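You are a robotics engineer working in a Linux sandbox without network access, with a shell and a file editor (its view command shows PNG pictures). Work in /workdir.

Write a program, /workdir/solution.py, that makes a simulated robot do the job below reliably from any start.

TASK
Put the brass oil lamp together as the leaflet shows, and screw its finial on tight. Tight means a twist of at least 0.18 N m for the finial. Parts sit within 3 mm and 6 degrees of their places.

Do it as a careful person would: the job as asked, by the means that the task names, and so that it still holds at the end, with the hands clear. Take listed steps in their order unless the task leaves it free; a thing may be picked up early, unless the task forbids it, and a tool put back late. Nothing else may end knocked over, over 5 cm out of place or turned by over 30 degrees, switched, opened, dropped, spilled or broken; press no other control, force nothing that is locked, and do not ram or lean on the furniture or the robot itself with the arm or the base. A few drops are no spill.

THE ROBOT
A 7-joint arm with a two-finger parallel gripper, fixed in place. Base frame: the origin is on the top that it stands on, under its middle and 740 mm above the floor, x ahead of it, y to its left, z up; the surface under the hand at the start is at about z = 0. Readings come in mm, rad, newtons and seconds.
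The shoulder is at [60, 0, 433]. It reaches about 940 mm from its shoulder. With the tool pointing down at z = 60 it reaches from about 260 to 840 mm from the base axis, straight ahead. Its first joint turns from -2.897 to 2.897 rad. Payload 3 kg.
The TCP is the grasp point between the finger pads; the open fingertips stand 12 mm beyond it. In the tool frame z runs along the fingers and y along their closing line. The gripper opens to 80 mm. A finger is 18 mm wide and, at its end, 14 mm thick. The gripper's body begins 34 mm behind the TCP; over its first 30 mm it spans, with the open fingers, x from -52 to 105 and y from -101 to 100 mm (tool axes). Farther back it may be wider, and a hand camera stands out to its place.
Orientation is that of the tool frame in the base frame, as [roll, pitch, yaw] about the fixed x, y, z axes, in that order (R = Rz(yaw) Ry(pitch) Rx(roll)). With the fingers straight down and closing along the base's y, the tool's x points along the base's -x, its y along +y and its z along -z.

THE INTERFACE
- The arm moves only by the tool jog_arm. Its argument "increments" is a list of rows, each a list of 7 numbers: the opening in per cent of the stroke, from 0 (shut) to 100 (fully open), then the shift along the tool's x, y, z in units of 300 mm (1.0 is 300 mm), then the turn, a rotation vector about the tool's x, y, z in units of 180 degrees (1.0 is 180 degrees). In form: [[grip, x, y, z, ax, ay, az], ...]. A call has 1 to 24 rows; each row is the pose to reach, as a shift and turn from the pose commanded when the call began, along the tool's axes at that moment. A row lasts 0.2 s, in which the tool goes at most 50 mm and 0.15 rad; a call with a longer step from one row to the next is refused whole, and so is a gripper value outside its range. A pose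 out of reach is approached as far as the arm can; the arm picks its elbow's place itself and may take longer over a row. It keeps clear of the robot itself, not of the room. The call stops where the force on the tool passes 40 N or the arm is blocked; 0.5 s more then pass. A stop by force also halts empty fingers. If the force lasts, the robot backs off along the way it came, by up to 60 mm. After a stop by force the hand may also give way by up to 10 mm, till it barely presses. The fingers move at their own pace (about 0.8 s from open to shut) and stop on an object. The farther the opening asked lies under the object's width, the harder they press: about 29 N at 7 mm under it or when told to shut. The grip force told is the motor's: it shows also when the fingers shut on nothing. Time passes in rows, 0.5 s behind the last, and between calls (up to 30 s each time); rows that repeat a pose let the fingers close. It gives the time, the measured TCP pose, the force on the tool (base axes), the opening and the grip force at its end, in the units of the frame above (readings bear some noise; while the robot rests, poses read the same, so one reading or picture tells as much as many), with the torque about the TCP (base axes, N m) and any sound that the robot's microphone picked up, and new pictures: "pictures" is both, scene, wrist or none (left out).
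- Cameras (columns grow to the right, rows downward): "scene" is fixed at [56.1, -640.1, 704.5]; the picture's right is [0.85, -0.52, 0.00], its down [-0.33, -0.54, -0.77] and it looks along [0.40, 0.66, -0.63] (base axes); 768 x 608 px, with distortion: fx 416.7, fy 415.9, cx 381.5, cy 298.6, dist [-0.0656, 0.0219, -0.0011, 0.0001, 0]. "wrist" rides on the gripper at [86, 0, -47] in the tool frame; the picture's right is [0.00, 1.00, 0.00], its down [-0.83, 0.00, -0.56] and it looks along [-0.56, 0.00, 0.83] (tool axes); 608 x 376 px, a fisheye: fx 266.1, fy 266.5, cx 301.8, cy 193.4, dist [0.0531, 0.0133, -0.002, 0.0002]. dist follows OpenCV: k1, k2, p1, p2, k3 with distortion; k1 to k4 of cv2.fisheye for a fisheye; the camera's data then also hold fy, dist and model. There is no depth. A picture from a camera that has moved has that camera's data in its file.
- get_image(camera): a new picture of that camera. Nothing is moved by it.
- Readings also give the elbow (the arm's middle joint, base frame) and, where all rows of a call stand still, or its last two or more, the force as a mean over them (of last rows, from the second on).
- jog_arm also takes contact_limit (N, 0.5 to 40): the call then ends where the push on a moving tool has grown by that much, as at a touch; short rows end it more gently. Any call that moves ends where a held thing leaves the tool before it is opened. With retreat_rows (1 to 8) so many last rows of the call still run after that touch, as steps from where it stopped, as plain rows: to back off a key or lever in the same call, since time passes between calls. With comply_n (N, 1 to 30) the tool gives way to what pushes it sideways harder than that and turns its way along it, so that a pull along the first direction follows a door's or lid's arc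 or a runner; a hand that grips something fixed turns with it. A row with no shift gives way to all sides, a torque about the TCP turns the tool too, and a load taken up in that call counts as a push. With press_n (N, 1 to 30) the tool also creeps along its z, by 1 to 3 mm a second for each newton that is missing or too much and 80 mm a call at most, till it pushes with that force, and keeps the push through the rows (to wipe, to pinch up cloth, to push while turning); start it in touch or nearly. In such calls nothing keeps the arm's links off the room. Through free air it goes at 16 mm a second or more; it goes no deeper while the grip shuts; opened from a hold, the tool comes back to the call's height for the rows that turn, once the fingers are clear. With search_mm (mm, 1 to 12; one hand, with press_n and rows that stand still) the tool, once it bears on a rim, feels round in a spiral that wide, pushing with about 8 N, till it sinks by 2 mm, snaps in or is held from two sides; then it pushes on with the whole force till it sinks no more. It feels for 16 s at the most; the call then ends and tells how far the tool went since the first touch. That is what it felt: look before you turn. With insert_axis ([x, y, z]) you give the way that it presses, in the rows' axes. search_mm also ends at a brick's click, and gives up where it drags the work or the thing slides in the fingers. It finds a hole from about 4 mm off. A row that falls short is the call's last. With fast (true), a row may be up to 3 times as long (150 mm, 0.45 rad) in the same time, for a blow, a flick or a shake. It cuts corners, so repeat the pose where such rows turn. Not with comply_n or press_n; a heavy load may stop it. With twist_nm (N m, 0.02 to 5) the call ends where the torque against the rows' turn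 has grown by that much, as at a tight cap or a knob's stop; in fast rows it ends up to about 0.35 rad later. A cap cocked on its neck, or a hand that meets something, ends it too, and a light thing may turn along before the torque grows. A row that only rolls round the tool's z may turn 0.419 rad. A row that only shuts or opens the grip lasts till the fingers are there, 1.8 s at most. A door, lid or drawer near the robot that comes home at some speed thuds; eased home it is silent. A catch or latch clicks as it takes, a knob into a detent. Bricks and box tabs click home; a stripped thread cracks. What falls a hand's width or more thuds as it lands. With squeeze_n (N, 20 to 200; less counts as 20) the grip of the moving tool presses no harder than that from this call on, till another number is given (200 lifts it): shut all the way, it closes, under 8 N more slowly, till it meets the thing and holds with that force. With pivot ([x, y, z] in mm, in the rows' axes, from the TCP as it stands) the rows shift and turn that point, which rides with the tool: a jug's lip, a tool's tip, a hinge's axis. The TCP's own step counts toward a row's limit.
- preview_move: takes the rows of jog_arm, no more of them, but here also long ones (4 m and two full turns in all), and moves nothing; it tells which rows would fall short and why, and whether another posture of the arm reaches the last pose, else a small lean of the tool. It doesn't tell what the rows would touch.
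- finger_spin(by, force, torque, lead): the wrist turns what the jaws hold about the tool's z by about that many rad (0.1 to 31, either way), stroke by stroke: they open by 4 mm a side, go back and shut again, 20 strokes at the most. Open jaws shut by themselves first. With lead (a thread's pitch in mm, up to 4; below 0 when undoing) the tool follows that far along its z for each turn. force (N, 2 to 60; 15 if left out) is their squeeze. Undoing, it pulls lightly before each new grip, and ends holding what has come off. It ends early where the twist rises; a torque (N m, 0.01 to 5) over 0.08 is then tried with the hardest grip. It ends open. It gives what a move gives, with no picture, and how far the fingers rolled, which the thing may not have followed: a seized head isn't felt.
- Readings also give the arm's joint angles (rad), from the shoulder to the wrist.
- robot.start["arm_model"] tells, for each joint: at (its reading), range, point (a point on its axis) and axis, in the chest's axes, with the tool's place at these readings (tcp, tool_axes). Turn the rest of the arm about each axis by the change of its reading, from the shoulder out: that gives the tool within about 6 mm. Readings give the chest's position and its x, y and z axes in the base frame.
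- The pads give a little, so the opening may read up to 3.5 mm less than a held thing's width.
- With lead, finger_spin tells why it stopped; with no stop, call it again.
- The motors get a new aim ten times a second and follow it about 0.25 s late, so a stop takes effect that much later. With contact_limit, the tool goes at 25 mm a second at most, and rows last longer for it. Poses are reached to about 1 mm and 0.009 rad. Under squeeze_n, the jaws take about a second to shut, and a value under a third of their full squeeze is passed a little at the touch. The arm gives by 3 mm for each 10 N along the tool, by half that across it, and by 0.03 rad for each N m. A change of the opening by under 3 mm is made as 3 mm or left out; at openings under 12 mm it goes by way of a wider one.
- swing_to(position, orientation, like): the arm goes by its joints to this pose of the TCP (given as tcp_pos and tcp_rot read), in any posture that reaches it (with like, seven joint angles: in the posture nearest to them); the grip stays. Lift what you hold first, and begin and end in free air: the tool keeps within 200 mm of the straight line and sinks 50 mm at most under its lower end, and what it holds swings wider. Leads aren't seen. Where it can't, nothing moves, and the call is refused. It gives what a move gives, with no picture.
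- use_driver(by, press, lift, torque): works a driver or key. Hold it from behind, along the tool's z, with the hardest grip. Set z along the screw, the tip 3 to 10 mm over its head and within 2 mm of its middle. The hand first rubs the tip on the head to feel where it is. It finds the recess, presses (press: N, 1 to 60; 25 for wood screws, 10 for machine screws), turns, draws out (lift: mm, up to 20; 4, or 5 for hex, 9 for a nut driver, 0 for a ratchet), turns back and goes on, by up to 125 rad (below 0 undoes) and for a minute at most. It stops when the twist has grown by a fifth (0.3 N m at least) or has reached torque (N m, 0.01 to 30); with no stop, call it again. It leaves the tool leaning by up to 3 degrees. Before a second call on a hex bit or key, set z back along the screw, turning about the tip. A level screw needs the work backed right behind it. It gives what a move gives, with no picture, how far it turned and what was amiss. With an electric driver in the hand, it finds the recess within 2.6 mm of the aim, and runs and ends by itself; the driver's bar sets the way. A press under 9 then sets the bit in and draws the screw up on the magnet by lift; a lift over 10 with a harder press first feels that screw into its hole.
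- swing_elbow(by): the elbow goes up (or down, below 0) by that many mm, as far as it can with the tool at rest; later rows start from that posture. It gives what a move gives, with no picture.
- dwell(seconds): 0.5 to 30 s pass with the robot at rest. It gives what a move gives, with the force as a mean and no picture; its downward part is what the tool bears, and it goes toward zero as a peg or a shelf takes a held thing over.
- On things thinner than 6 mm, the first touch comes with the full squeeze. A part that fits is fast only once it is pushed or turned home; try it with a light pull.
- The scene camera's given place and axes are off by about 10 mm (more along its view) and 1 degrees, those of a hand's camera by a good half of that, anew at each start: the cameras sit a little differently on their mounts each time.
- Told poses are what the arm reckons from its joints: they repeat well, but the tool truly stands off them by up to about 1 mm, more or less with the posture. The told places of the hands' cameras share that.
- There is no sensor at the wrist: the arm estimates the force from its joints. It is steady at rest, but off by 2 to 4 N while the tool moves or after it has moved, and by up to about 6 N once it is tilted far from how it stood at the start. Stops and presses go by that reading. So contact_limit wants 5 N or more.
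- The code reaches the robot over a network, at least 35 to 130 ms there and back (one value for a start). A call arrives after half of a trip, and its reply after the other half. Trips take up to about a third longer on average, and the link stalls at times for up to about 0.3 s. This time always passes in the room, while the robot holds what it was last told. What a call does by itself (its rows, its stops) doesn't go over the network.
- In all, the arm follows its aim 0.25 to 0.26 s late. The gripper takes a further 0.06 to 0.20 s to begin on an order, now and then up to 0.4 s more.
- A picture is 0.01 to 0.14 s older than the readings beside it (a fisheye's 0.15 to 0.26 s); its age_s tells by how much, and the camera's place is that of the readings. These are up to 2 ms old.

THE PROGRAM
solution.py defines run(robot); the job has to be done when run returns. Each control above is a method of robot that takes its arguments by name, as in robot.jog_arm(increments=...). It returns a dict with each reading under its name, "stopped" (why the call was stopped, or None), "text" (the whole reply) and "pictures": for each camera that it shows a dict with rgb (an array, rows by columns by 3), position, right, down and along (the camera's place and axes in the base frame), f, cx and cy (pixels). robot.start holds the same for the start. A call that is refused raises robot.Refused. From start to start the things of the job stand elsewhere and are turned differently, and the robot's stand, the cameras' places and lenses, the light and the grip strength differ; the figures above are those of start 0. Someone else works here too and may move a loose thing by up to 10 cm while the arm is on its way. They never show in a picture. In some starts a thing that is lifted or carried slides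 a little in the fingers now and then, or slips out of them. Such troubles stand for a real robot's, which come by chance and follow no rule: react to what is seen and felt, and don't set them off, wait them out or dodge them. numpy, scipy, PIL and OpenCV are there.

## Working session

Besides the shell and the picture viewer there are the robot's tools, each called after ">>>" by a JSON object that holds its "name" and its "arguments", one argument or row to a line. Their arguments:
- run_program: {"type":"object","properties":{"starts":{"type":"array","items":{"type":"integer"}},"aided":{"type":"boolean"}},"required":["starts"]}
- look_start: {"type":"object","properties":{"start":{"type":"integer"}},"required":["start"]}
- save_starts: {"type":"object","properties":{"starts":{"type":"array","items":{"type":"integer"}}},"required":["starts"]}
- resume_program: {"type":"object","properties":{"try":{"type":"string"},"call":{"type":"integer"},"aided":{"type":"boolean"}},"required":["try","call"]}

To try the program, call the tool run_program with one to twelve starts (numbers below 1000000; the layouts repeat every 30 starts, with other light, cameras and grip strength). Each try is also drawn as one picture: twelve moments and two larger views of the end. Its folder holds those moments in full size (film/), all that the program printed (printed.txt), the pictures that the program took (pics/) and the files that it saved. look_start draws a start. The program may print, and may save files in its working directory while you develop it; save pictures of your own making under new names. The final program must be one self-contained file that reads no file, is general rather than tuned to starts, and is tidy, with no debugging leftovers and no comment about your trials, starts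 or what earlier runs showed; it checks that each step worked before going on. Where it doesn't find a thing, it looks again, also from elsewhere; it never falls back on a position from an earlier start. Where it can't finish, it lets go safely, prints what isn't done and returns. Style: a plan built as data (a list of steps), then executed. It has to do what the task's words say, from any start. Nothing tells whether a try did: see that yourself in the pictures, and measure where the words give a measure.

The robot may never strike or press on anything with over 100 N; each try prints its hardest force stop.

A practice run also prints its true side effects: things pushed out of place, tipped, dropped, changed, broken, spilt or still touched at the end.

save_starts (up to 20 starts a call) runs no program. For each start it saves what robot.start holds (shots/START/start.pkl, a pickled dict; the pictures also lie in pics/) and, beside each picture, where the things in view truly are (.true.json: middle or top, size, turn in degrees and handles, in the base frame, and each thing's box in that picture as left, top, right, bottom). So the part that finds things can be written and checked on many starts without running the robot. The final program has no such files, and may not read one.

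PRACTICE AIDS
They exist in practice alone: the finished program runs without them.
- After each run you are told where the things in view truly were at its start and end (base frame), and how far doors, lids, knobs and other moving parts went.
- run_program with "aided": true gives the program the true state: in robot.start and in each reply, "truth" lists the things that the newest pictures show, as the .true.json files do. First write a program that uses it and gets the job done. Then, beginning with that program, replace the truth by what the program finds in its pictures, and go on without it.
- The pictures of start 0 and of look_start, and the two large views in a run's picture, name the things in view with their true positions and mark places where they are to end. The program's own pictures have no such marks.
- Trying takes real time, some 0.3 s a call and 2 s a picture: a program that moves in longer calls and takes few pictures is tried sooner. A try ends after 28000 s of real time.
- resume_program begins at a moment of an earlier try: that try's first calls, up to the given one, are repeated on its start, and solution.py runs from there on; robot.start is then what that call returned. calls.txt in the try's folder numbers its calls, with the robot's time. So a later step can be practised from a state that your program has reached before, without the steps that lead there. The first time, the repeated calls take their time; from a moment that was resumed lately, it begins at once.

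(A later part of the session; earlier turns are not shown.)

View /workdir/runs/041_start237/film.png

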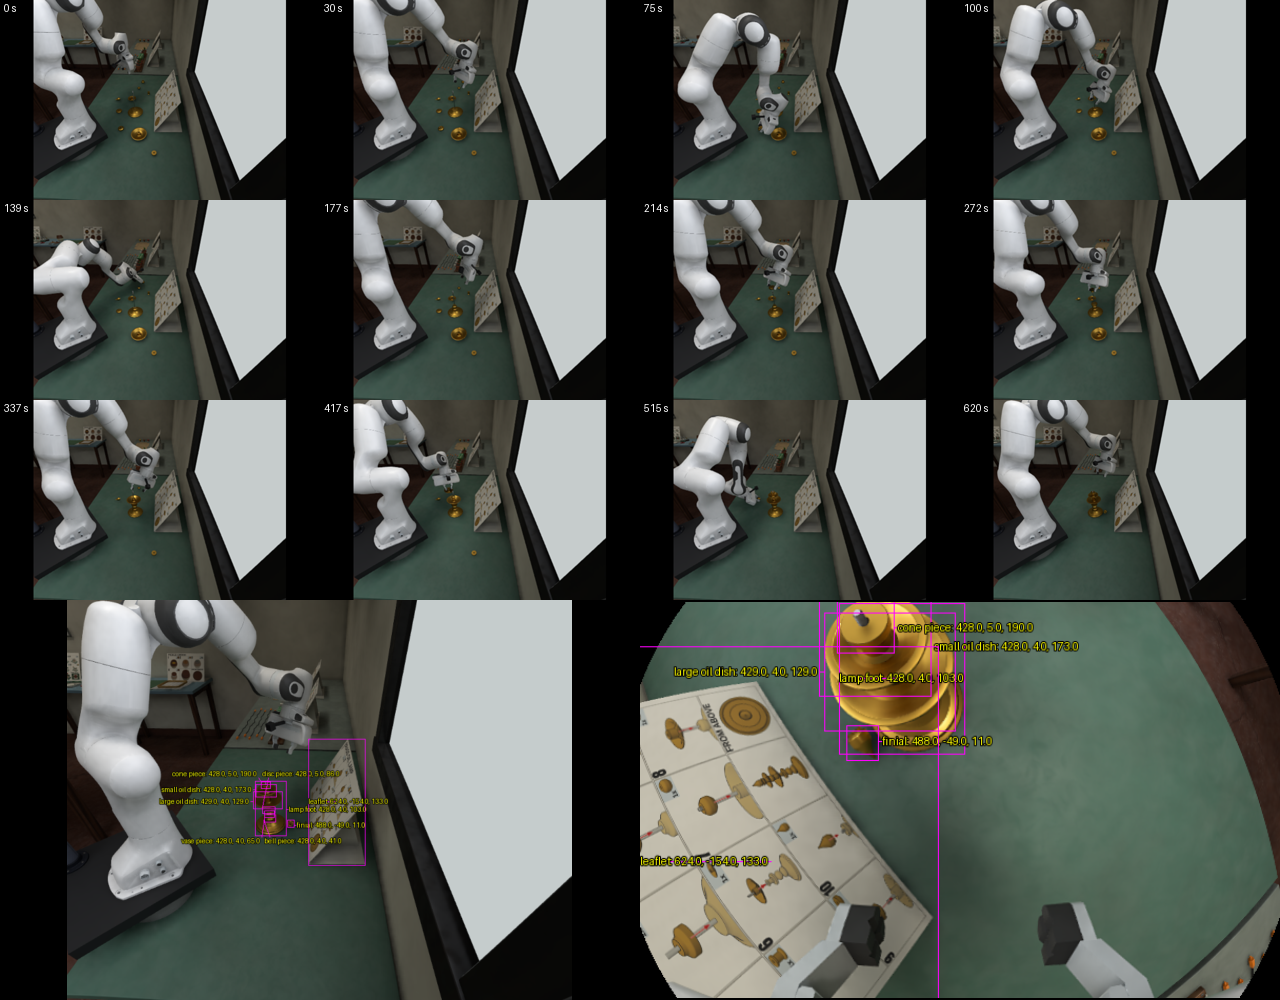

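```bash
cd /workdir && ls && wc -l src/* core.py solution.py && cat mk.sh && cat src/g_job*
```

```text
all_truth.txt
body.py
cam.py
core.py
dev_job.py
dev_t1.py
dev_tail.py
dev_truth.py
exp_base.py
job.py
kin0.py
mk.sh
mont.py
pics
runs
shots
solution.py
src
start0
tmp
tr.sh
vt.py
    19 src/a_head.py
   222 src/b_body.py
   146 src/c_parts.py
   294 src/d_see.py
   248 src/e_arm.py
   224 src/f_world.py
   535 src/g_job.py
  1688 core.py
  1777 solution.py
  5153 total
cd /workdir; cat src/a_head.py src/b_body.py src/c_parts.py src/d_see.py src/e_arm.py src/f_world.py src/g_job.py > core.py
cat core.py dev_tail.py > solution.py


# ---------------------------------------------------------------- grips

AZIMUTHS = np.radians(np.arange(0, 360, 10))
TILTS = (-0.52, -0.4, -0.25, -0.12, 0.0, 0.2, 0.4, 0.6, 0.75, 0.9)
TILT_RANGE = (-0.55, 0.93)
SEARCH_SPOTS = [(0, 330), (0.6, 330), (1.2, 330), (0.8, 560), (0.3, 620), (-0.3, 620), (-0.8, 560),
                (-1.2, 330), (-0.6, 330)]


def tip_depth(tilt):
    """How far the fingers' lowest corner lies under the TCP."""
    return 12 * np.cos(tilt) + 9 * abs(np.sin(tilt))


def upright_grip(body, azimuth, tilt):
    back = max(0.0, 12 * np.sin(tilt) - 9 * np.cos(tilt))
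    return Pose(body.base + (body.part.toe + tip_depth(tilt)) * UP - back * heading(azimuth), hand_down(azimuth, tilt))


def threading_grips(body):
    """(pose, cost) of the grips that lean the hand out of the rod's way, or that let it spin the finial."""
    tilts = {0.0: 0.0} if body.part is FINIAL else {0.72: 0.0, 0.85: 0.07}
    return [(upright_grip(body, azimuth, tilt), tilts[tilt]) for azimuth in AZIMUTHS for tilt in tilts]


def lying_grip(place, azimuth, tilt):
    return Pose(place, hand_down(azimuth, tilt)).at_height(max(place[2], tip_depth(tilt) + 2))


def moving_grips(body):
    """(pose, cost) of the grips to move a body by; those by which it can be stood up cost the least."""
    if body.is_upright:
        tilts = {-0.45: 0.0, 0.0: 0.0, 0.45: 0.0, 0.65: 0.05}
        return [(upright_grip(body, azimuth, tilt), tilts[tilt]) for azimuth in AZIMUTHS + 0.09 for tilt in tilts]
    lean, toward = np.arccos(np.clip(body.axis[2], -1, 1)), np.arctan2(body.axis[1], body.axis[0])
    belly = body.base + body.part.belly * body.axis
    grips = []
    for azimuth in toward + AZIMUTHS[::1 if lean < 3 else 3]:
        turn = np.copysign(lean, np.cos(azimuth - toward))
        askew = abs(np.sin(azimuth - toward) * np.sin(lean))
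        for tilt in TILTS if askew < 0.55 else ():
            left = abs(tilt + turn - np.clip(tilt + turn, *TILT_RANGE))
            along = np.clip(tip_depth(0.9) + 2.5 - body.part.belly, 0, 7) if left < 0.8 else 2.0
            place = belly + along * np.sin(lean) * heading(toward)
            grips.append((lying_grip(place, azimuth, tilt), min(left, 0.7 + 0.05 * left) + 1.5 * askew))
    return grips


def endwise_grips(body):
    """(pose, cost) of the grips that take a lying body by its two ends."""
    toward = np.arctan2(body.axis[1], body.axis[0])
    return [(lying_grip(body.middle, toward + turn, tilt), abs(np.cos(turn)))
            for turn in np.radians([-100, -90, -80, 80, 90, 100]) for tilt in TILTS if abs(body.axis[2]) < 0.6]


def approaches(body, grips, obstacles):
    """(poses, cost) of the ways to each grip, with two stops to look from, by which the body can be taken away."""
    points = body.spheres()
    least = min(0.0, room_left(points, obstacles))
    options = []
    for grip, cost in grips:
        for way, extra in ((-grip.R[:, 2], 0.0), (UP, 0.01), (unit(3 * UP - grip.R[:, 2]), 0.05)):
            swept = np.vstack([points + np.r_[length * way, 0] for length in range(10, 121, 10)])
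            if room_left(swept, obstacles) >= least:
                options += [([grip.shifted(length * way), grip.shifted(40 * way), grip], cost + extra + more)
                            for length, more in ((120, 0.0), (50, 0.15))]
    return options


def upright_tilt(held):
    """The hand's tilt at which the held part stands upright."""
    return np.arctan2(held.axis[0], -held.axis[2])


def setting_tilt(held):
    """The hand's tilt at which to set a part down: as upright as can be, but a finial that would topple on its side."""
    upright = upright_tilt(held)
    tilt = np.clip(upright, *TILT_RANGE)
    if held.part is FINIAL and hand_down(0.0, tilt)[2] @ held.axis < np.cos(0.45):
        return np.clip(upright - np.copysign(1.61, upright), *TILT_RANGE)
    return tilt


def upright_at(held, R, base):
    """The tool's pose, turned about as R, in which the held part stands upright at base."""
    R = spin(np.cross(R @ held.axis, UP)) @ R
    return Pose(base - R @ held.base, R)


def rod_room(held):
    """How far the rod can pass through the held part before it comes close to the hand or the camera."""
    lengths = np.arange(0, 150.0)
    x, _, z = (held.base + lengths[:, None] * held.axis).T
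    return lengths[np.argmax(((z < -31) & (x < 24)) | (z < 0.38 * x - 88) | (x > 70))]


# ---------------------------------------------------------------- the job

class Job:
    """The arm, what it knows of the table, and what it holds (in the tool's frame)."""

    def __init__(self, robot):
        self.arm = Arm(robot)
        self.world = World(robot.start["pictures"]["wrist"], self.arm.pose)
        self.bearing = work_bearing(View(robot.start["pictures"]["scene"]), self.arm.pose.p)
        self.held, self.held_width = None, 0.0
        self.way_out, self.visited = None, []
        self.last_seen = {}
        self.felt_tight = False

    # -------- getting about

    def hand(self):
        return hand_spheres(self.arm.gap, self.held)

    def look(self):
        view = self.world.view(self.arm.picture(), self.arm.pose, self.arm.gap)
        self.check_hold()
        self.world.take_in(view, self.held)
        self.last_seen |= {part: thing.body.base for part, thing in self.world.named.items()}
        return view

    def check_hold(self):
        if self.held is not None and self.arm.gap < self.held_width - 6:
            part = self.held.part
            self.release()
            raise Failure(f"the {part.name} slipped out of the fingers")

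    def move(self, goal, step=20.0, **options):
        arrived = self.arm.line(goal, step, **options)
        self.check_hold()
        return arrived

    def leave(self):
        """Goes back the way by which the hand came in among things."""
        if self.way_out is not None:
            self.move(Pose(self.way_out.p, self.arm.pose.R), 20 if self.held is None else 12)
            if np.linalg.norm(self.arm.pose.p - self.way_out.p) > 12:
                raise Failure("the hand does not get clear")
            self.way_out = None

    def travel(self, goal):
        for q in route(self.arm.joints, goal, self.hand(), self.world.obstacles()):
            arrived = self.arm.swing(q)
            self.check_hold()
            if not arrived:
                raise Failure("the arm does not get where it should")

    def visit(self, options, without=None):
        """Goes to the first pose of the best (poses, cost) option that is in reach and clear; gives its poses.

        Options like those that were already tried in this step come later.
        """
        self.leave()
        options = [(poses, cost + 0.3 * sum(map(poses[-1].is_like, self.visited))) for poses, cost in options]
        for station in stations(options, self.hand(), self.world.obstacles(without), self.arm.joints)[:10:3]:
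            self.visited.append(station.poses[-1])
            with suppress(OutOfReach):
                self.travel(station.q)
                if len(station.poses) == 1 or self.arm.reaches(station.poses[1:]):
                    return station.poses
        raise OutOfReach("no pose for it is in reach and clear")

    def camera_over(self, spot, R, height):
        return Pose(spot - R @ self.world.mount.p, R).at_height(height)

    def look_down_on(self, spot, height, turn=0.0):
        """Looks from straight over a spot; turn is how far the camera should stand from the arm's side."""
        azimuth = bearing_of(spot) + np.pi + turn
        self.visit([([self.camera_over(spot, hand_down(azimuth + more, tilt), height)], 0.3 * more ** 2 - 0.1 * tilt)
                    for more in np.arange(-0.9, 1.0, 0.3) for tilt in (-0.2, 0.1, 0.3, 0.5)])
        return self.look()

    # -------- finding things

    def survey(self):
        """Looks over the table from high up, further round each time till the foot and the leaflet are seen."""
        arm, world = self.arm, self.world
        arm.line(arm.pose.at_height(400))
        sweep = np.array([-0.7, 0, 0.7]) * (1 if bearing_of(arm.pose.p) < self.bearing else -1)
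        for turns in (sweep, [1.4, 0.35, -0.35, -1.4]):
            for bearing in self.bearing + np.array(turns):
                pose = Pose(SHOULDER + 400 * heading(bearing), hand_down(bearing + np.pi, 0.25)).at_height(400)
                with suppress(OutOfReach):
                    self.visit([([pose], 0.0)])
                    world.views.append(self.look())
            if FOOT in world.named:
                world.calibrate()
                if world.find_leaflet(self.bearing):
                    return

    def is_surveyed(self):
        return FOOT in self.world.named and bool(self.world.walls)

    def calibrate(self):
        """Looks down on the rod from three sides, to learn how the camera sits on the hand."""
        world, views = self.world, []
        for turn in (-1.5, 0.0, 1.5):
            with suppress(OutOfReach):
                views.append(self.look_down_on(self.find(FOOT).base, 245, turn))
                world.views.append(views[-1])
        self.find(FOOT)
        world.scale_doubt = 0.0
        world.calibrate()
        tip = self.find(FOOT).base + ROD.height * UP
        tips = [(view, pixel) for view in views if (pixel := view.round_spot(tip, UP, TIP, 6)) is not None]
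        if len(tips) >= 2 and world.calibrate(tips) < 0.6:
            world.lamp = self.find(FOOT).base
            world.remove(FOOT)
            self.search(lambda: len(world.named) == len(world.rests))

    def is_calibrated(self):
        return self.world.lamp is not None

    def search(self, found, first=()):
        """Looks down on one spot of the table after the other, till found() is true."""
        spots = [SHOULDER + reach * heading(self.bearing + turn) for turn, reach in SEARCH_SPOTS]
        for spot in [*first, *spots]:
            if found():
                return
            with suppress(OutOfReach):
                self.look_down_on(spot, 260)

    def find(self, part):
        """Where a part is on the table; it is looked for if that is not known."""
        world = self.world
        if part not in world.named:
            world.expect_anyhow(part)
            self.search(lambda: part in world.named, [self.last_seen[part]] if part in self.last_seen else [])
        if part not in world.named:
            raise Failure(f"the {part.name} is nowhere to be seen")
        return world.named[part].body

    # -------- picking up and putting down

    def take(self, part, grips, width):
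        """Picks a part up by one of grips(body), unless it is no longer where and as it had been seen."""
        arm, world = self.arm, self.world
        body = self.find(part)
        arm.set_opening(width + part.play)
        poses = self.visit(approaches(body, grips(body), world.obstacles(part)), part)
        self.way_out = poses[0]
        for stop in range(2):
            view = self.look()
            seen = world.named[part].body if part in world.named else None
            if seen is None or np.linalg.norm(seen.middle - body.middle) > 10 or seen.axis @ body.axis < 0.95:
                return self.leave()
            if close := world.refine(view, seen):
                poses, body = [pose.shifted(close.middle - body.middle) for pose in poses], close
            if not is_clear(poses[stop:], self.hand(), world.obstacles(part), -2.0):
                return self.leave()
            if not (self.move(poses[1]) if stop == 0 else self.move(poses[2], 5, contact_limit=8)):
                raise Failure(f"the fingers met something on their way to the {part.name}")

        arm.set_opening(0, squeeze_n=60)
        gripped = world.refine(world.view(arm.picture(), arm.pose, arm.gap), body) or body
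        if abs(arm.gap - width + 0.6) > 2.5 or np.linalg.norm(gripped.middle - body.middle) > 4:
            arm.set_opening(width + part.play)
            raise Failure(f"the fingers did not close on the {part.name} as they should")
        self.held, self.held_width = gripped.seen_from(arm.pose), width
        world.remove(part)
        world.caution = 1.0
        self.leave()

    def release(self):
        part = self.held.part
        self.last_seen[part] = self.held.carried_by(self.arm.pose).base
        self.held = None
        self.world.expect_anyhow(part)
        self.arm.set_opening(self.held_width + part.play)

    def feel_out(self, view):
        """Measures anew how the held part sits in the fingers."""
        body, unhidden = self.held.carried_by(view.tool), view.unhidden(self.world.bodies())
        found = fit_close(view, unhidden, body, ASKEW)
        if found is None or found.axis @ body.axis > np.cos(0.09):
            found = fit_close(view, unhidden, body, IN_HAND) or body
        self.held = found.seen_from(view.tool)

    def is_handy(self, station):
        """Whether the held part, if set down at this station, is easy to pick up again."""
        part, body = self.held.part, self.held.carried_by(station.poses[1])
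        if body.axis[2] > np.cos(part.tipping):
            body = Body(part, body.middle * [1, 1, 0])
            grips = threading_grips(body)[::9]
        else:
            grips = sorted(moving_grips(body), key=lambda grip: grip[1])[:2]
        obstacles = self.world.obstacles()
        found = stations(approaches(body, grips, obstacles), hand_spheres(part.width + part.play), obstacles, station.q)
        return bool(found) and found[0].cost < 0.45

    def put_down(self):
        """Sets the held part on a free spot from which it is easy to pick up again."""
        arm, world, hand = self.arm, self.world, self.hand()
        tilt = setting_tilt(self.held)
        height = 1.5 - (hand[:, :3] @ hand_down(0.0, tilt)[2] - hand[:, 3]).min()
        spots = [SHOULDER * [1, 1, 0] + reach * heading(self.bearing + turn)
                 for reach in (340, 400, 460, 520) for turn in np.arange(-1.2, 1.21, 0.15)]
        spots = sorted(filter(world.is_free, spots), key=lambda spot: np.linalg.norm(spot - arm.pose.p))[:8]
        turns = [hand_down(azimuth, tilt) for azimuth in AZIMUTHS[::3]]
        downs = [Pose(spot - R @ self.held.middle, R).at_height(height) for spot in spots for R in turns]
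        found = stations([([down.shifted(50 * UP), down, down.shifted(-60 * down.R[:, 2])],
                           np.linalg.norm(down.p - arm.pose.p) / 3000) for down in downs],
                         hand, world.obstacles(), arm.joints)
        best = list(islice(filter(self.is_handy, found), 4)) or found[:4]
        _, down, self.way_out = self.visit([(station.poses, 0.0) for station in best])
        self.move(down.shifted(16 * UP), 10)
        if self.move(down.shifted(4 * UP), 2, contact_limit=9):
            self.move(down.shifted(-2.5 * UP), 0.8, contact_limit=5)
        self.release()
        self.leave()
        self.look()

    def fetch(self, part):
        """Gets a part into the hand, upright; it is first stood up or moved if it cannot be gripped so."""
        if self.held is not None:
            self.put_down()
        for _ in range(8):
            if not self.find(part).is_upright:
                self.stand_up(part)
                continue
            try:
                self.take(part, threading_grips, part.width)
            except OutOfReach:
                self.stand_up(part)
            if self.held is not None:
                return
        raise Failure(f"the {part.name} could not be picked up")

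    def stand_up(self, part):
        """Sets a part down where it is handy; if there is no way to pick it up, the margins shrink for the next try."""
        for grips, width in ((moving_grips, part.width), (endwise_grips, part.height)):
            with suppress(OutOfReach):
                self.take(part, grips, width)
                break
        else:
            if self.world.caution < 0.5:
                raise Failure(f"there is no room to pick the {part.name} up")
            self.world.caution -= 0.33
        if self.held is not None:
            self.put_down()

    # -------- at the lamp

    def over_rod(self, R, height):
        return upright_at(self.held, R, self.world.lamp + height * UP)

    def held_height(self):
        return self.held.carried_by(self.arm.pose).base[2]

    def lowest_on_rod(self):
        seat = seat_of(self.held.part)
        return seat if self.held.part is FINIAL else max(seat + 0.5, ROD.height - rod_room(self.held))

    def sight(self):
        """Holds the camera straight over the rod, to measure its tip and the held part; gives the hand's axes."""
        world = self.world
        for _ in range(4):
            tilt, points = upright_tilt(self.held), self.held.points()
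            past = next(t for t in tilt - np.arange(0, 3, 0.05)
                        if ((points - world.mount.p) @ hand_down(0.0, t)[0]).max() < -9)
            height = ROD.height + 22 - (points @ hand_down(0.0, past)[2]).min()
            levels = (ROD.height + 22, self.lowest_on_rod())
            poses = self.visit([([self.camera_over(world.lamp, hand_down(azimuth, past), height),
                                  *(self.over_rod(hand_down(azimuth, tilt), level) for level in levels)], 0.0)
                                for azimuth in AZIMUTHS], FOOT)
            lamp, view = world.lamp, self.look()
            self.feel_out(view)
            tip = view.round_spot(lamp + ROD.height * UP, UP, TIP, 7)
            if tip is not None and np.array_equal(lamp, world.lamp):
                world.lamp = view.on_level(tip, ROD.height) * [1, 1, 0]
                if abs(upright_tilt(self.held) - tilt) < 0.08:
                    return poses[1].R
        raise Failure("the tip of the rod is not seen")

    def enter(self):
        """Brings the held part's bore over the rod's tip."""
        part = self.held.part
        for _ in range(3):
            R = self.sight()
            if abs(self.held.axis[1]) > 0.15 or (part is FINIAL and abs(upright_tilt(self.held)) > 0.15):
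                raise Failure(f"the {part.name} sits askew in the fingers")
            self.way_out = self.over_rod(R, ROD.height + 22)
            self.move(self.way_out, 10)
            self.move(self.over_rod(R, ROD.height + 4), 5)
            if part is not FINIAL:
                self.move(self.over_rod(R, ROD.height - 7), 1.0, contact_limit=6)
            if self.held_height() > ROD.height - 5:
                self.arm.feel_for_hole()
                self.check_hold()
            aside = self.held.carried_by(self.arm.pose).base - self.world.lamp
            if aside[2] < ROD.height - 3 and np.hypot(*aside[:2]) < 5:
                self.way_out = self.way_out.shifted(aside * [1, 1, 0])
                return
            self.leave()
        raise Failure(f"the {part.name} does not go onto the rod")

    def thread(self, part):
        """Slides a part down the rod as far as the hand can go with it, and lets it go."""
        self.fetch(part)
        self.enter()
        for _ in range(2):
            if self.move(self.arm.pose.shifted((self.lowest_on_rod() - self.held_height()) * UP), 5, contact_limit=8):
                break
        if self.held_height() > ROD.height - 15:
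            raise Failure(f"the {part.name} does not slide down the rod")
        self.release()

    def start_thread(self, part):
        self.fetch(part)
        self.enter()
        self.held = None
        self.world.expect_anyhow(part)
        self.arm.turn_in(6.0, part.width + part.play)

    def screw_tight(self, part):
        """Spins the finial down till the wrist feels that it is tight, and adds a few strokes with a hard grip."""
        arm, opening = self.arm, part.width + part.play
        if self.felt_tight:
            return
        arm.set_opening(opening)
        grips = threading_grips(Body(part, self.world.lamp + seat_of(part) * UP))
        self.way_out, grip = self.visit([([grip.shifted(50 * UP), grip], cost) for grip, cost in grips], FOOT)
        self.move(grip.shifted(25 * UP), 10)
        if not self.move(grip.shifted(4 * UP), 4, contact_limit=8):
            raise Failure(f"the fingers met something on their way to the {part.name}")
        for rise in (2.5, 0.5):
            arm.turn_in(14.0, opening)
            arm.line(Pose(grip.p + rise * UP, arm.pose.R), 3)
        self.felt_tight = arm.turn_in(14.0, opening) or arm.wrench(grip.p, opening, twist_nm=TIGHT)
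        for _ in range(3 * self.felt_tight):
            arm.wrench(grip.p, opening)

    def sits_at(self, part, lowest, highest):
        """Looks from the side, and from other sides if need be, whether a part sits this far over its seat."""
        world = self.world
        if self.held is not None or part in world.named:
            return False
        middle = world.lamp + (seat_of(part) + part.height / 2) * UP
        options = []
        for azimuth in AZIMUTHS[::2]:
            R, camera = hand_down(azimuth, -0.35), middle + 190 * heading(azimuth) + 75 * UP
            behind = np.c_[middle + np.linspace(0.2, 2.5, 12)[:, None] * (middle - camera), np.zeros(12)]
            options.append(([Pose(camera - R @ world.mount.p, R)], 0.1 * (room_left(behind, world.walls[:1]) < 0)))
        self.arm.set_opening(80)
        for _ in range(3):
            self.visit(options)
            error = world.height_error(self.look(), part)
            if part in world.named:
                return False
            if error is not None and lowest <= error <= highest:
                world.remove(part)
                return True
        return False

    def is_seated(self, part):
        seated = self.sits_at(part, -5, 6)
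        self.world.stacked += [part] * seated
        return seated

    def is_on_thread(self, part):
        on_thread = self.sits_at(part, -5, 11)
        self.world.stacked += [part] * on_thread
        return on_thread

    def is_tight(self, part):
        return self.felt_tight and self.sits_at(part, -5, 5)

    def lower_and_release(self):
        self.way_out = self.way_out or self.arm.pose
        self.move(self.arm.pose.at_height(0), 5, contact_limit=8)
        self.release()

    def let_go(self):
        """Leaves the hand empty and clear, as far as that can be done."""
        self.arm.calls_left = 80
        for set_down in (self.put_down, self.lower_and_release):
            with suppress(Failure, GiveUp):
                if self.held is not None:
                    set_down()
        with suppress(Failure, GiveUp):
            self.leave()


def work_bearing(scene, fallback):
    """The way from the shoulder to the brass that the fixed camera shows on the table."""
    places = [scene.on_level(blob.edge.mean(axis=0), 10) for blob in scene.blobs if blob.on_table.mean() > 0.6]
    return bearing_of(np.mean([p for p in places if np.linalg.norm(p - SHOULDER) < 1000] or [fallback], axis=0))


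# ---------------------------------------------------------------- the plan

class Step(NamedTuple):
    text: str
    action: Callable
    check: Callable
    arguments: tuple = ()


PLAN = [
    Step("find the lamp's foot and the leaflet", Job.survey, Job.is_surveyed),
    Step("measure the camera and find the parts", Job.calibrate, Job.is_calibrated),
    *(Step(f"put the {part.name} on the rod", Job.thread, Job.is_seated, (part,)) for part in STACK),
    Step("start the finial on its thread", Job.start_thread, Job.is_on_thread, (FINIAL,)),
    Step("screw the finial tight", Job.screw_tight, Job.is_tight, (FINIAL,)),
]
ATTEMPTS = 6


def carry_out(job, step):
    job.visited.clear()
    for _ in range(ATTEMPTS):
        try:
            step.action(job, *step.arguments)
        except Failure as failure:
            print(f"{step.text}: {failure}")
        with suppress(Failure):
            job.leave()
            if step.check(job, *step.arguments):
                return
    raise GiveUp(f"a step did not work in {ATTEMPTS} attempts")


def run(robot):
    job = Job(robot)
    for number, step in enumerate(PLAN):
        try:
            carry_out(job, step)
        except Exception as reason:
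            print(f"Stopped: {reason}. Not done: " + "; ".join(rest.text for rest in PLAN[number:]))
            job.let_go()
            return
    print("The lamp is put together and its finial is tight.")
```

```bash
cd /workdir && cat src/a_head.py src/b_body.py src/c_parts.py
```

```text
"""Puts the brass oil lamp together and screws its finial tight.

The wrist camera finds the parts by fitting their turned outlines to the brass that it sees against the table.
Each part is gripped with the hand leaning out of the rod's way, measured in the fingers, lowered over the rod
and let go; a look from the side checks that it sits in its place. The finial is stood up, spun down its thread
and tightened by feel. PLAN, at the end, lists the steps with their checks. Lengths are in mm, angles in rad.
"""
from bisect import insort
from contextlib import suppress
from functools import cached_property
from itertools import islice, pairwise, takewhile
from typing import Callable, NamedTuple

import cv2
import numpy as np
from scipy import ndimage
from scipy.optimize import least_squares, linear_sum_assignment
from scipy.spatial import ConvexHull
from scipy.spatial.transform import Rotation


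# ---------------------------------------------------------------- geometry

UP = np.array([0.0, 0.0, 1.0])


def unit(v):
    return v / np.linalg.norm(v, axis=-1, keepdims=True)


def heading(angle):
    return np.array([np.cos(angle), np.sin(angle), 0.0])


def square_to(axis):
    """Two unit vectors square to an axis and to each other."""
    u = unit(np.cross(axis, [0.6, 0.48, 0.64] if abs(axis @ [0.6, 0.48, 0.64]) < 0.9 else UP))
    return u, np.cross(axis, u)


def spin(vector):
    return Rotation.from_rotvec(vector).as_matrix()


def rotvec(matrix):
    return Rotation.from_matrix(matrix).as_rotvec()


def wrap(angle):
    return (angle + np.pi) % (2 * np.pi) - np.pi


def hand_down(azimuth, tilt=0.0):
    """Tool axes with the camera toward azimuth; a tilt over 0 raises the camera."""
    x = heading(azimuth)
    return np.column_stack([x, np.cross(-UP, x), -UP]) @ spin([0, tilt, 0])


class Pose(NamedTuple):
    p: np.ndarray
    R: np.ndarray

    def shifted(self, shift):
        return Pose(self.p + shift, self.R)

    def at_height(self, z):
        return Pose(np.array([self.p[0], self.p[1], z]), self.R)

    def rolled(self, angle):
        return Pose(self.p, self.R @ spin([0, 0, angle]))

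    def is_like(self, other, shift=70.0, turn=0.6):
        return np.linalg.norm(self.p - other.p) < shift and np.linalg.norm(rotvec(self.R.T @ other.R)) < turn

    def between(self, other, step, turn_step):
        """Evenly spaced poses after this one, up to the other."""
        shift, turn = other.p - self.p, rotvec(self.R.T @ other.R)
        n = max(1, int(np.ceil(max(np.linalg.norm(shift) / step, np.linalg.norm(turn) / turn_step))))
        return [Pose(self.p + shift * k / n, self.R @ spin(turn * k / n)) for k in range(1, n + 1)]


# ---------------------------------------------------------------- the arm's model

SHOULDER = np.array([60.0, 0.0, 433.0])
LINKS = [(0, 0, 0), (0, 0, -1), (0, 316, 1), (82.5, 0, 1), (-82.5, 384, -1), (0, 0, 1), (88, 0, 1)]
JOINT_SIGN = np.array([1, 1, 1, -1, 1, -1, 1])
JOINT_ZERO = np.array([0, 0, 0, 0, 0, np.pi, np.pi])
JOINT_LOW = np.array([-2.86, -1.72, -2.86, 0.52, -2.86, -0.57, -3.64])
JOINT_HIGH = np.array([2.86, 1.72, 2.86, 3.01, 2.86, 3.12, 2.07])
JOINT_SPARE = np.array([0.2, 0.2, 0.2, 0.08, 0.2, 0.2, 0.2])
TOOL_LENGTH = 207.1


def bearing_of(point):
    return np.arctan2(point[1], point[0] - SHOULDER[0])


def link_frames(q):
    """The frames of the seven links and of the tool, as 4 x 4 matrices."""
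    frame = np.eye(4)
    frame[:3, 3] = SHOULDER
    frames = []
    for (a, d, quarter), angle in zip(LINKS, JOINT_SIGN * q + JOINT_ZERO):
        c, s, flat = np.cos(angle), np.sin(angle), 1 - abs(quarter)
        frame = frame @ np.array([[c, -s, 0, a],
                                  [s * flat, c * flat, -quarter, -d * quarter],
                                  [s * quarter, c * quarter, flat, d * flat],
                                  [0, 0, 0, 1]])
        frames.append(frame)
    tool = frame.copy()
    tool[:3, 3] += TOOL_LENGTH * frame[:3, 2]
    return np.array(frames + [tool])


def tool_pose(q):
    frame = link_frames(q)[7]
    return Pose(frame[:3, 3], frame[:3, :3])


def solve_joints(pose, q):
    """Joint angles near q for a pose, kept off their limits; None if there are none."""
    q = np.array(q, float)
    for k in range(24):
        frames = link_frames(q)
        p, R = frames[7, :3, 3], frames[7, :3, :3]
        error = np.r_[(pose.p - p) / 300, rotvec(pose.R @ R.T)]
        axes = frames[:7, :3, 2] * JOINT_SIGN[:, None]
        jacobian = np.hstack([np.cross(axes, p - frames[:7, :3, 3]) / 300, axes]).T
        left, gains, right = np.linalg.svd(jacobian)
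        push = np.clip(q, JOINT_LOW + JOINT_SPARE, JOINT_HIGH - JOINT_SPARE) - q
        idle = right[6]
        slide = np.clip(idle @ push / (idle ** 2 @ (push != 0) + 0.01), -0.25, 0.25) if k < 16 else 0.0
        if np.abs(error).max() < 2e-3 and abs(slide) < 0.02:
            return q if np.all((q > JOINT_LOW + 0.06) & (q < JOINT_HIGH - 0.06)) else None
        step = right[:6].T @ (left.T @ error * gains / (gains ** 2 + 1e-4))
        q += step * min(1.0, 0.4 / max(np.abs(step).max(), 1e-9)) + slide * idle
    return None


def postures(pose):
    """Joint angles for a pose: with the elbow up, with it out to either side, and with the wrist turned over."""
    wrist = pose.p - TOOL_LENGTH * pose.R[:, 2] - SHOULDER
    bearing = np.clip(np.arctan2(wrist[1], wrist[0]), -2.6, 2.6)
    azimuth = np.arctan2(pose.R[1, 1], pose.R[0, 1]) + np.pi / 2
    high = wrist[2] > -80 and np.linalg.norm(wrist) < 400
    elbow = np.array([-1.0, -0.6, 1.1, 2.9, 0.9, 0.7, -0.6] if high else [0.8, 0.7, -0.8, 2.6, 1.5, 0.1, -1.5])
    turned = np.array([0, 0.7, 0, 2.2, 2.6, 0.1, -2.6])
    mirror = np.array([-1, 1, -1, 1, -1, 1, -1])
    for seed in ([0, 0.7, 0, 2.2, 0, 0.1, 0], elbow, elbow * mirror, turned, turned * mirror):
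        roll = wrap(bearing + np.pi - azimuth + seed[6] + 0.79) - 0.79
        q = solve_joints(pose, [bearing + seed[0], *seed[1:6], roll])
        if q is not None:
            yield q


def strain(q):
    """How close a posture comes to the joints' limits; 0 is well inside them."""
    return np.sum(np.maximum(0.65 - np.minimum(q - JOINT_LOW, JOINT_HIGH - q), 0) ** 2)


def box_points(x, y, z, spacing=14.0):
    """Points on the faces of a box, as spheres without a radius."""
    lines = [np.linspace(a, b, int(np.ceil((b - a) / spacing)) + 1) for a, b in (x, y, z)]
    grid = np.stack(np.meshgrid(*lines), -1).reshape(-1, 3)
    outer = np.any((grid == grid.min(0)) | (grid == grid.max(0)), axis=1)
    return np.c_[grid[outer], np.zeros(outer.sum())]


HAND = np.vstack([
    box_points((-21, 21), (-102, 102), (-76, -35)),
    box_points((-32, 32), (-104, 104), (-110, -76)),
    box_points((-53, -31), (-17, 17), (-84, -45)),
    box_points((-32, 32), (-90, -40), (-138, -108)),
    [(93, y, -67, 18) for y in (-6, 6)],
    [(x, 0, -105 + 0.38 * x, 9) for x in (35, 48, 61, 74)],
    [(0, 0, z, 47) for z in (-140, -170, -200, -230)],
])
ARM_SPHERES = {
    2: [(0, 0, -100, 62), (60, 50, 0, 65)],
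    3: [(0, 0, 50, 62), (-82, 95, 0, 62)],
    4: [(0, 0, 0, 56), (0, 45, 0, 56), (0, 80, 0, 54), (0, 75, -60, 45), (0, 60, -120, 48),
        (0, 25, -175, 56), (0, 0, -230, 60)],
    5: [(45, 0, 0, 52)],
}


def finger_points(gap):
    finger = np.vstack([box_points((-9, 9), (gap / 2, gap / 2 + 14), (-6, 12), 7.0),
                        box_points((-10, 10), (gap / 2 + 6, gap / 2 + 26), (-35, -12), 10.0)])
    return np.vstack([finger, finger * [1, -1, 1, 1]])


def placed(spheres, R, p):
    spheres = np.asarray(spheres, float)
    return np.c_[spheres[:, :3] @ R.T + p, spheres[:, 3]]


def arm_spheres(q):
    frames = link_frames(q)
    return np.vstack([placed(s, frames[k, :3, :3], frames[k, :3, 3]) for k, s in ARM_SPHERES.items()])


# ---------------------------------------------------------------- obstacles

class Post(NamedTuple):
    """An upright cylinder that the robot keeps a margin from."""
    xy: tuple
    radius: float
    top: float
    margin: float
    bottom: float = -50.0

    def distance(self, points):
        out = np.hypot(*(points[:, :2] - self.xy).T) - self.radius
        over = np.maximum(points[:, 2] - self.top, self.bottom - points[:, 2])
        return np.where((out > 0) & (over > 0), np.hypot(out, over), np.maximum(out, over))


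class Block(NamedTuple):
    """A convex body, given by its faces, that the robot keeps a margin from."""
    normals: np.ndarray
    offsets: np.ndarray
    margin: float

    def distance(self, points):
        return (points @ self.normals.T - self.offsets).max(axis=1)


def room_left(spheres, obstacles):
    """The least distance beyond the margins; below 0 is too close."""
    return min((o.distance(spheres[:, :3]) - spheres[:, 3]).min() - o.margin for o in obstacles)


STAND = [
    Block(np.vstack([np.eye(3), -np.eye(3)]), np.array([152, 222, 100, 200, 122, -68]), 5.0),
    Post((0, 0), 95, 70, 5.0),
    Post(SHOULDER[:2], 72, 300, 10.0, bottom=100),
    Post((0, 0), 105, 190, 10.0, bottom=100),
    Post(SHOULDER[:2], 105, 480, 10.0, bottom=300),
    Post((-165, 185), 45, 2000, 25.0),
]


# ---------------------------------------------------------------- the lamp's parts

class Part:
    """A turned part. outline: (height, radius) corners from its bottom to its top.

    width is what the fingers close on, play how much wider they open round it,
    and toe how far over its bottom their tips may reach.
    """

    def __init__(self, name, outline, width=0.0, toe=1.5):
        self.name, self.width, self.toe = name, width, toe
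        self.outline = np.array(outline, float)
        self.height, self.radius = self.outline.max(axis=0)
        self.play = 12 if width < 2 * self.radius else 16
        self.belly = self.outline[self.outline[:, 1] == self.radius, 0].mean()
        heights = np.linspace(0, self.height, 100)
        self.balance = np.average(heights, weights=np.interp(heights, *self.outline.T) ** 2)
        self.tipping = np.arctan2(self.outline[0, 1], self.balance)

    @cached_property
    def rests(self):
        """The ways in which it can rest on the table, upright first."""
        centre = np.array([self.balance, 0])
        corners = np.vstack([self.outline, self.outline * [1, -1]])
        corners = corners[ConvexHull(corners).vertices]
        rests = []
        for a, b in zip(corners, np.roll(corners, -1, axis=0)):
            along = unit(b - a)
            down = np.array([along[1], -along[0]])
            if down[1] >= 0 and a @ along < centre @ along < b @ along and np.linalg.norm(b - a) > 2:
                rests.append(Rest(self, np.arccos(-down[0]), (a - [self.height / 2, 0]) @ down))
        even = np.allclose(self.outline, self.outline[::-1] * [-1, 1] + [self.height, 0])
        return sorted((rest for rest in rests if rest.lean < 1.6 or not even), key=lambda rest: rest.lean)


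class Rest(NamedTuple):
    """A way of resting: the lean of the part's axis from upright, and the height of its middle."""
    part: Part
    lean: float
    height: float

    @property
    def doubt(self):
        """What speaks against this rest unseen: a flat part seldom turns over, and looks much the same if it has."""
        return 0.3 * (self.lean > 3 and self.part.radius > 1.5 * self.part.height)

    def at(self, x, y, azimuth=0.0):
        axis = np.sin(self.lean) * heading(azimuth) + np.cos(self.lean) * UP
        return Body(self.part, np.array([x, y, self.height]) - axis * self.part.height / 2, axis)


FOOT = Part("foot", [(0, 60), (5, 60), (11.3, 51.2), (32, 20)])
BELL = Part("bell", [(0, 20), (6, 20), (13, 12.3), (18, 10.5)], 40)
VASE = Part("vase", [(0, 12), (8, 18), (11.5, 18), (23, 11), (30, 10)], 36)
DISC = Part("disc", [(0, 23), (6.5, 23), (10.5, 14), (12, 5)], 46)
SPOOL = Part("spool", [(0, 12), (2.5, 12), (5, 8), (19, 8), (21.5, 12), (24, 12)], 24)
LARGE_DISH = Part("large dish", [(0, 23), (11.3, 52), (15, 52), (15, 11), (26, 11)], 22, toe=10.5)
BALL = Part("ball", [(0, 9.8), (8.5, 15), (11.5, 15), (20, 9.8)], 30)
SMALL_DISH = Part("small dish", [(0, 15), (7.4, 36), (10.5, 36), (10.5, 11), (22, 11)], 22, toe=12)
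CONE = Part("cone", [(0, 11), (6, 15), (12, 15)], 30)
FINIAL = Part("finial", [(0, 10), (3, 10), (7, 13.5), (16.5, 13.5), (37, 2.7), (44, 1.3)], 27, toe=6)
STACK = [BELL, VASE, DISC, SPOOL, LARGE_DISH, BALL, SMALL_DISH, CONE]
ROD = Part("rod", [(0, 2.5), (207, 2.5)])
BORE = 3.5
TIP = 2.35


def seat_of(part):
    """The height of a part's bottom on the finished lamp."""
    order = [FOOT] + STACK + [FINIAL]
    return sum(lower.height for lower in order[:order.index(part)])


class Body(NamedTuple):
    """A part at a place: the middle of its bottom face, and its axis."""
    part: Part
    base: np.ndarray
    axis: np.ndarray = UP

    @property
    def middle(self):
        return self.base + self.axis * self.part.height / 2

    @property
    def top(self):
        return self.base + self.axis * self.part.height

    @property
    def is_upright(self):
        return self.axis[2] > 0.99

    def shifted(self, shift):
        return Body(self.part, self.base + shift, self.axis)

    def seen_from(self, pose):
        return Body(self.part, pose.R.T @ (self.base - pose.p), pose.R.T @ self.axis)

    def carried_by(self, pose):
        return Body(self.part, pose.R @ self.base + pose.p, pose.R @ self.axis)

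    def rings(self, count):
        """Points round each corner of the outline."""
        u, v = square_to(self.axis)
        angles = np.linspace(0, 2 * np.pi, count, endpoint=False)[:, None]
        heights, radii = self.part.outline.T[..., None, None]
        return self.base + heights * self.axis + radii * (np.cos(angles) * u + np.sin(angles) * v)

    def slices(self):
        """Convex pieces, as points, that make up the body; they are short, for a lens that bends lines."""
        rings = self.rings(24)
        for a, b in zip(rings, rings[1:]):
            steps = np.linspace(a, b, int(np.linalg.norm(a[0] - b[0]) / 40) + 2)
            yield from map(np.vstack, zip(steps, steps[1:]))

    def points(self):
        return self.rings(16).reshape(-1, 3)

    def spheres(self):
        return np.pad(self.points(), ((0, 0), (0, 1)))

    def posts(self, margin):
        """Upright cylinders that hold the body: its wide part and what stands over that."""
        points = self.points()
        spread = np.hypot(*(points - self.middle)[:, :2].T)
        shoulder = points[spread > 0.7 * spread.max(), 2].max()
        over = spread[points[:, 2] >= shoulder + 1]
        posts = [Post(self.middle[:2], spread.max(), shoulder, margin, points[:, 2].min())]
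        if len(over):
            posts.append(Post(self.middle[:2], over.max() + 3, points[:, 2].max(), margin, shoulder))
        return posts


def leaflet_block(x, y, facing):
    """The slanted leaflet, whose lower edge has its middle at x, y."""
    back = -heading(facing)
    side, slope = np.cross(UP, back), unit(134 * UP - 265 * back)
    normals = np.array([slope, side, -side, UP, back, -back])
    return Block(normals, normals @ [x, y, 0] + [0, 210, 210, 265, 193, 0], 14.0)


def wall_blocks(x, y, facing):
    """The wall through x, y, and the window frame that stands out of it."""
    normals = np.array([heading(facing), -UP])
    return [Block(normals[:1], normals[:1] @ [x, y, 0], 14.0), Block(normals, normals @ [x, y, 310] + [50, 0], 12.0)]
```

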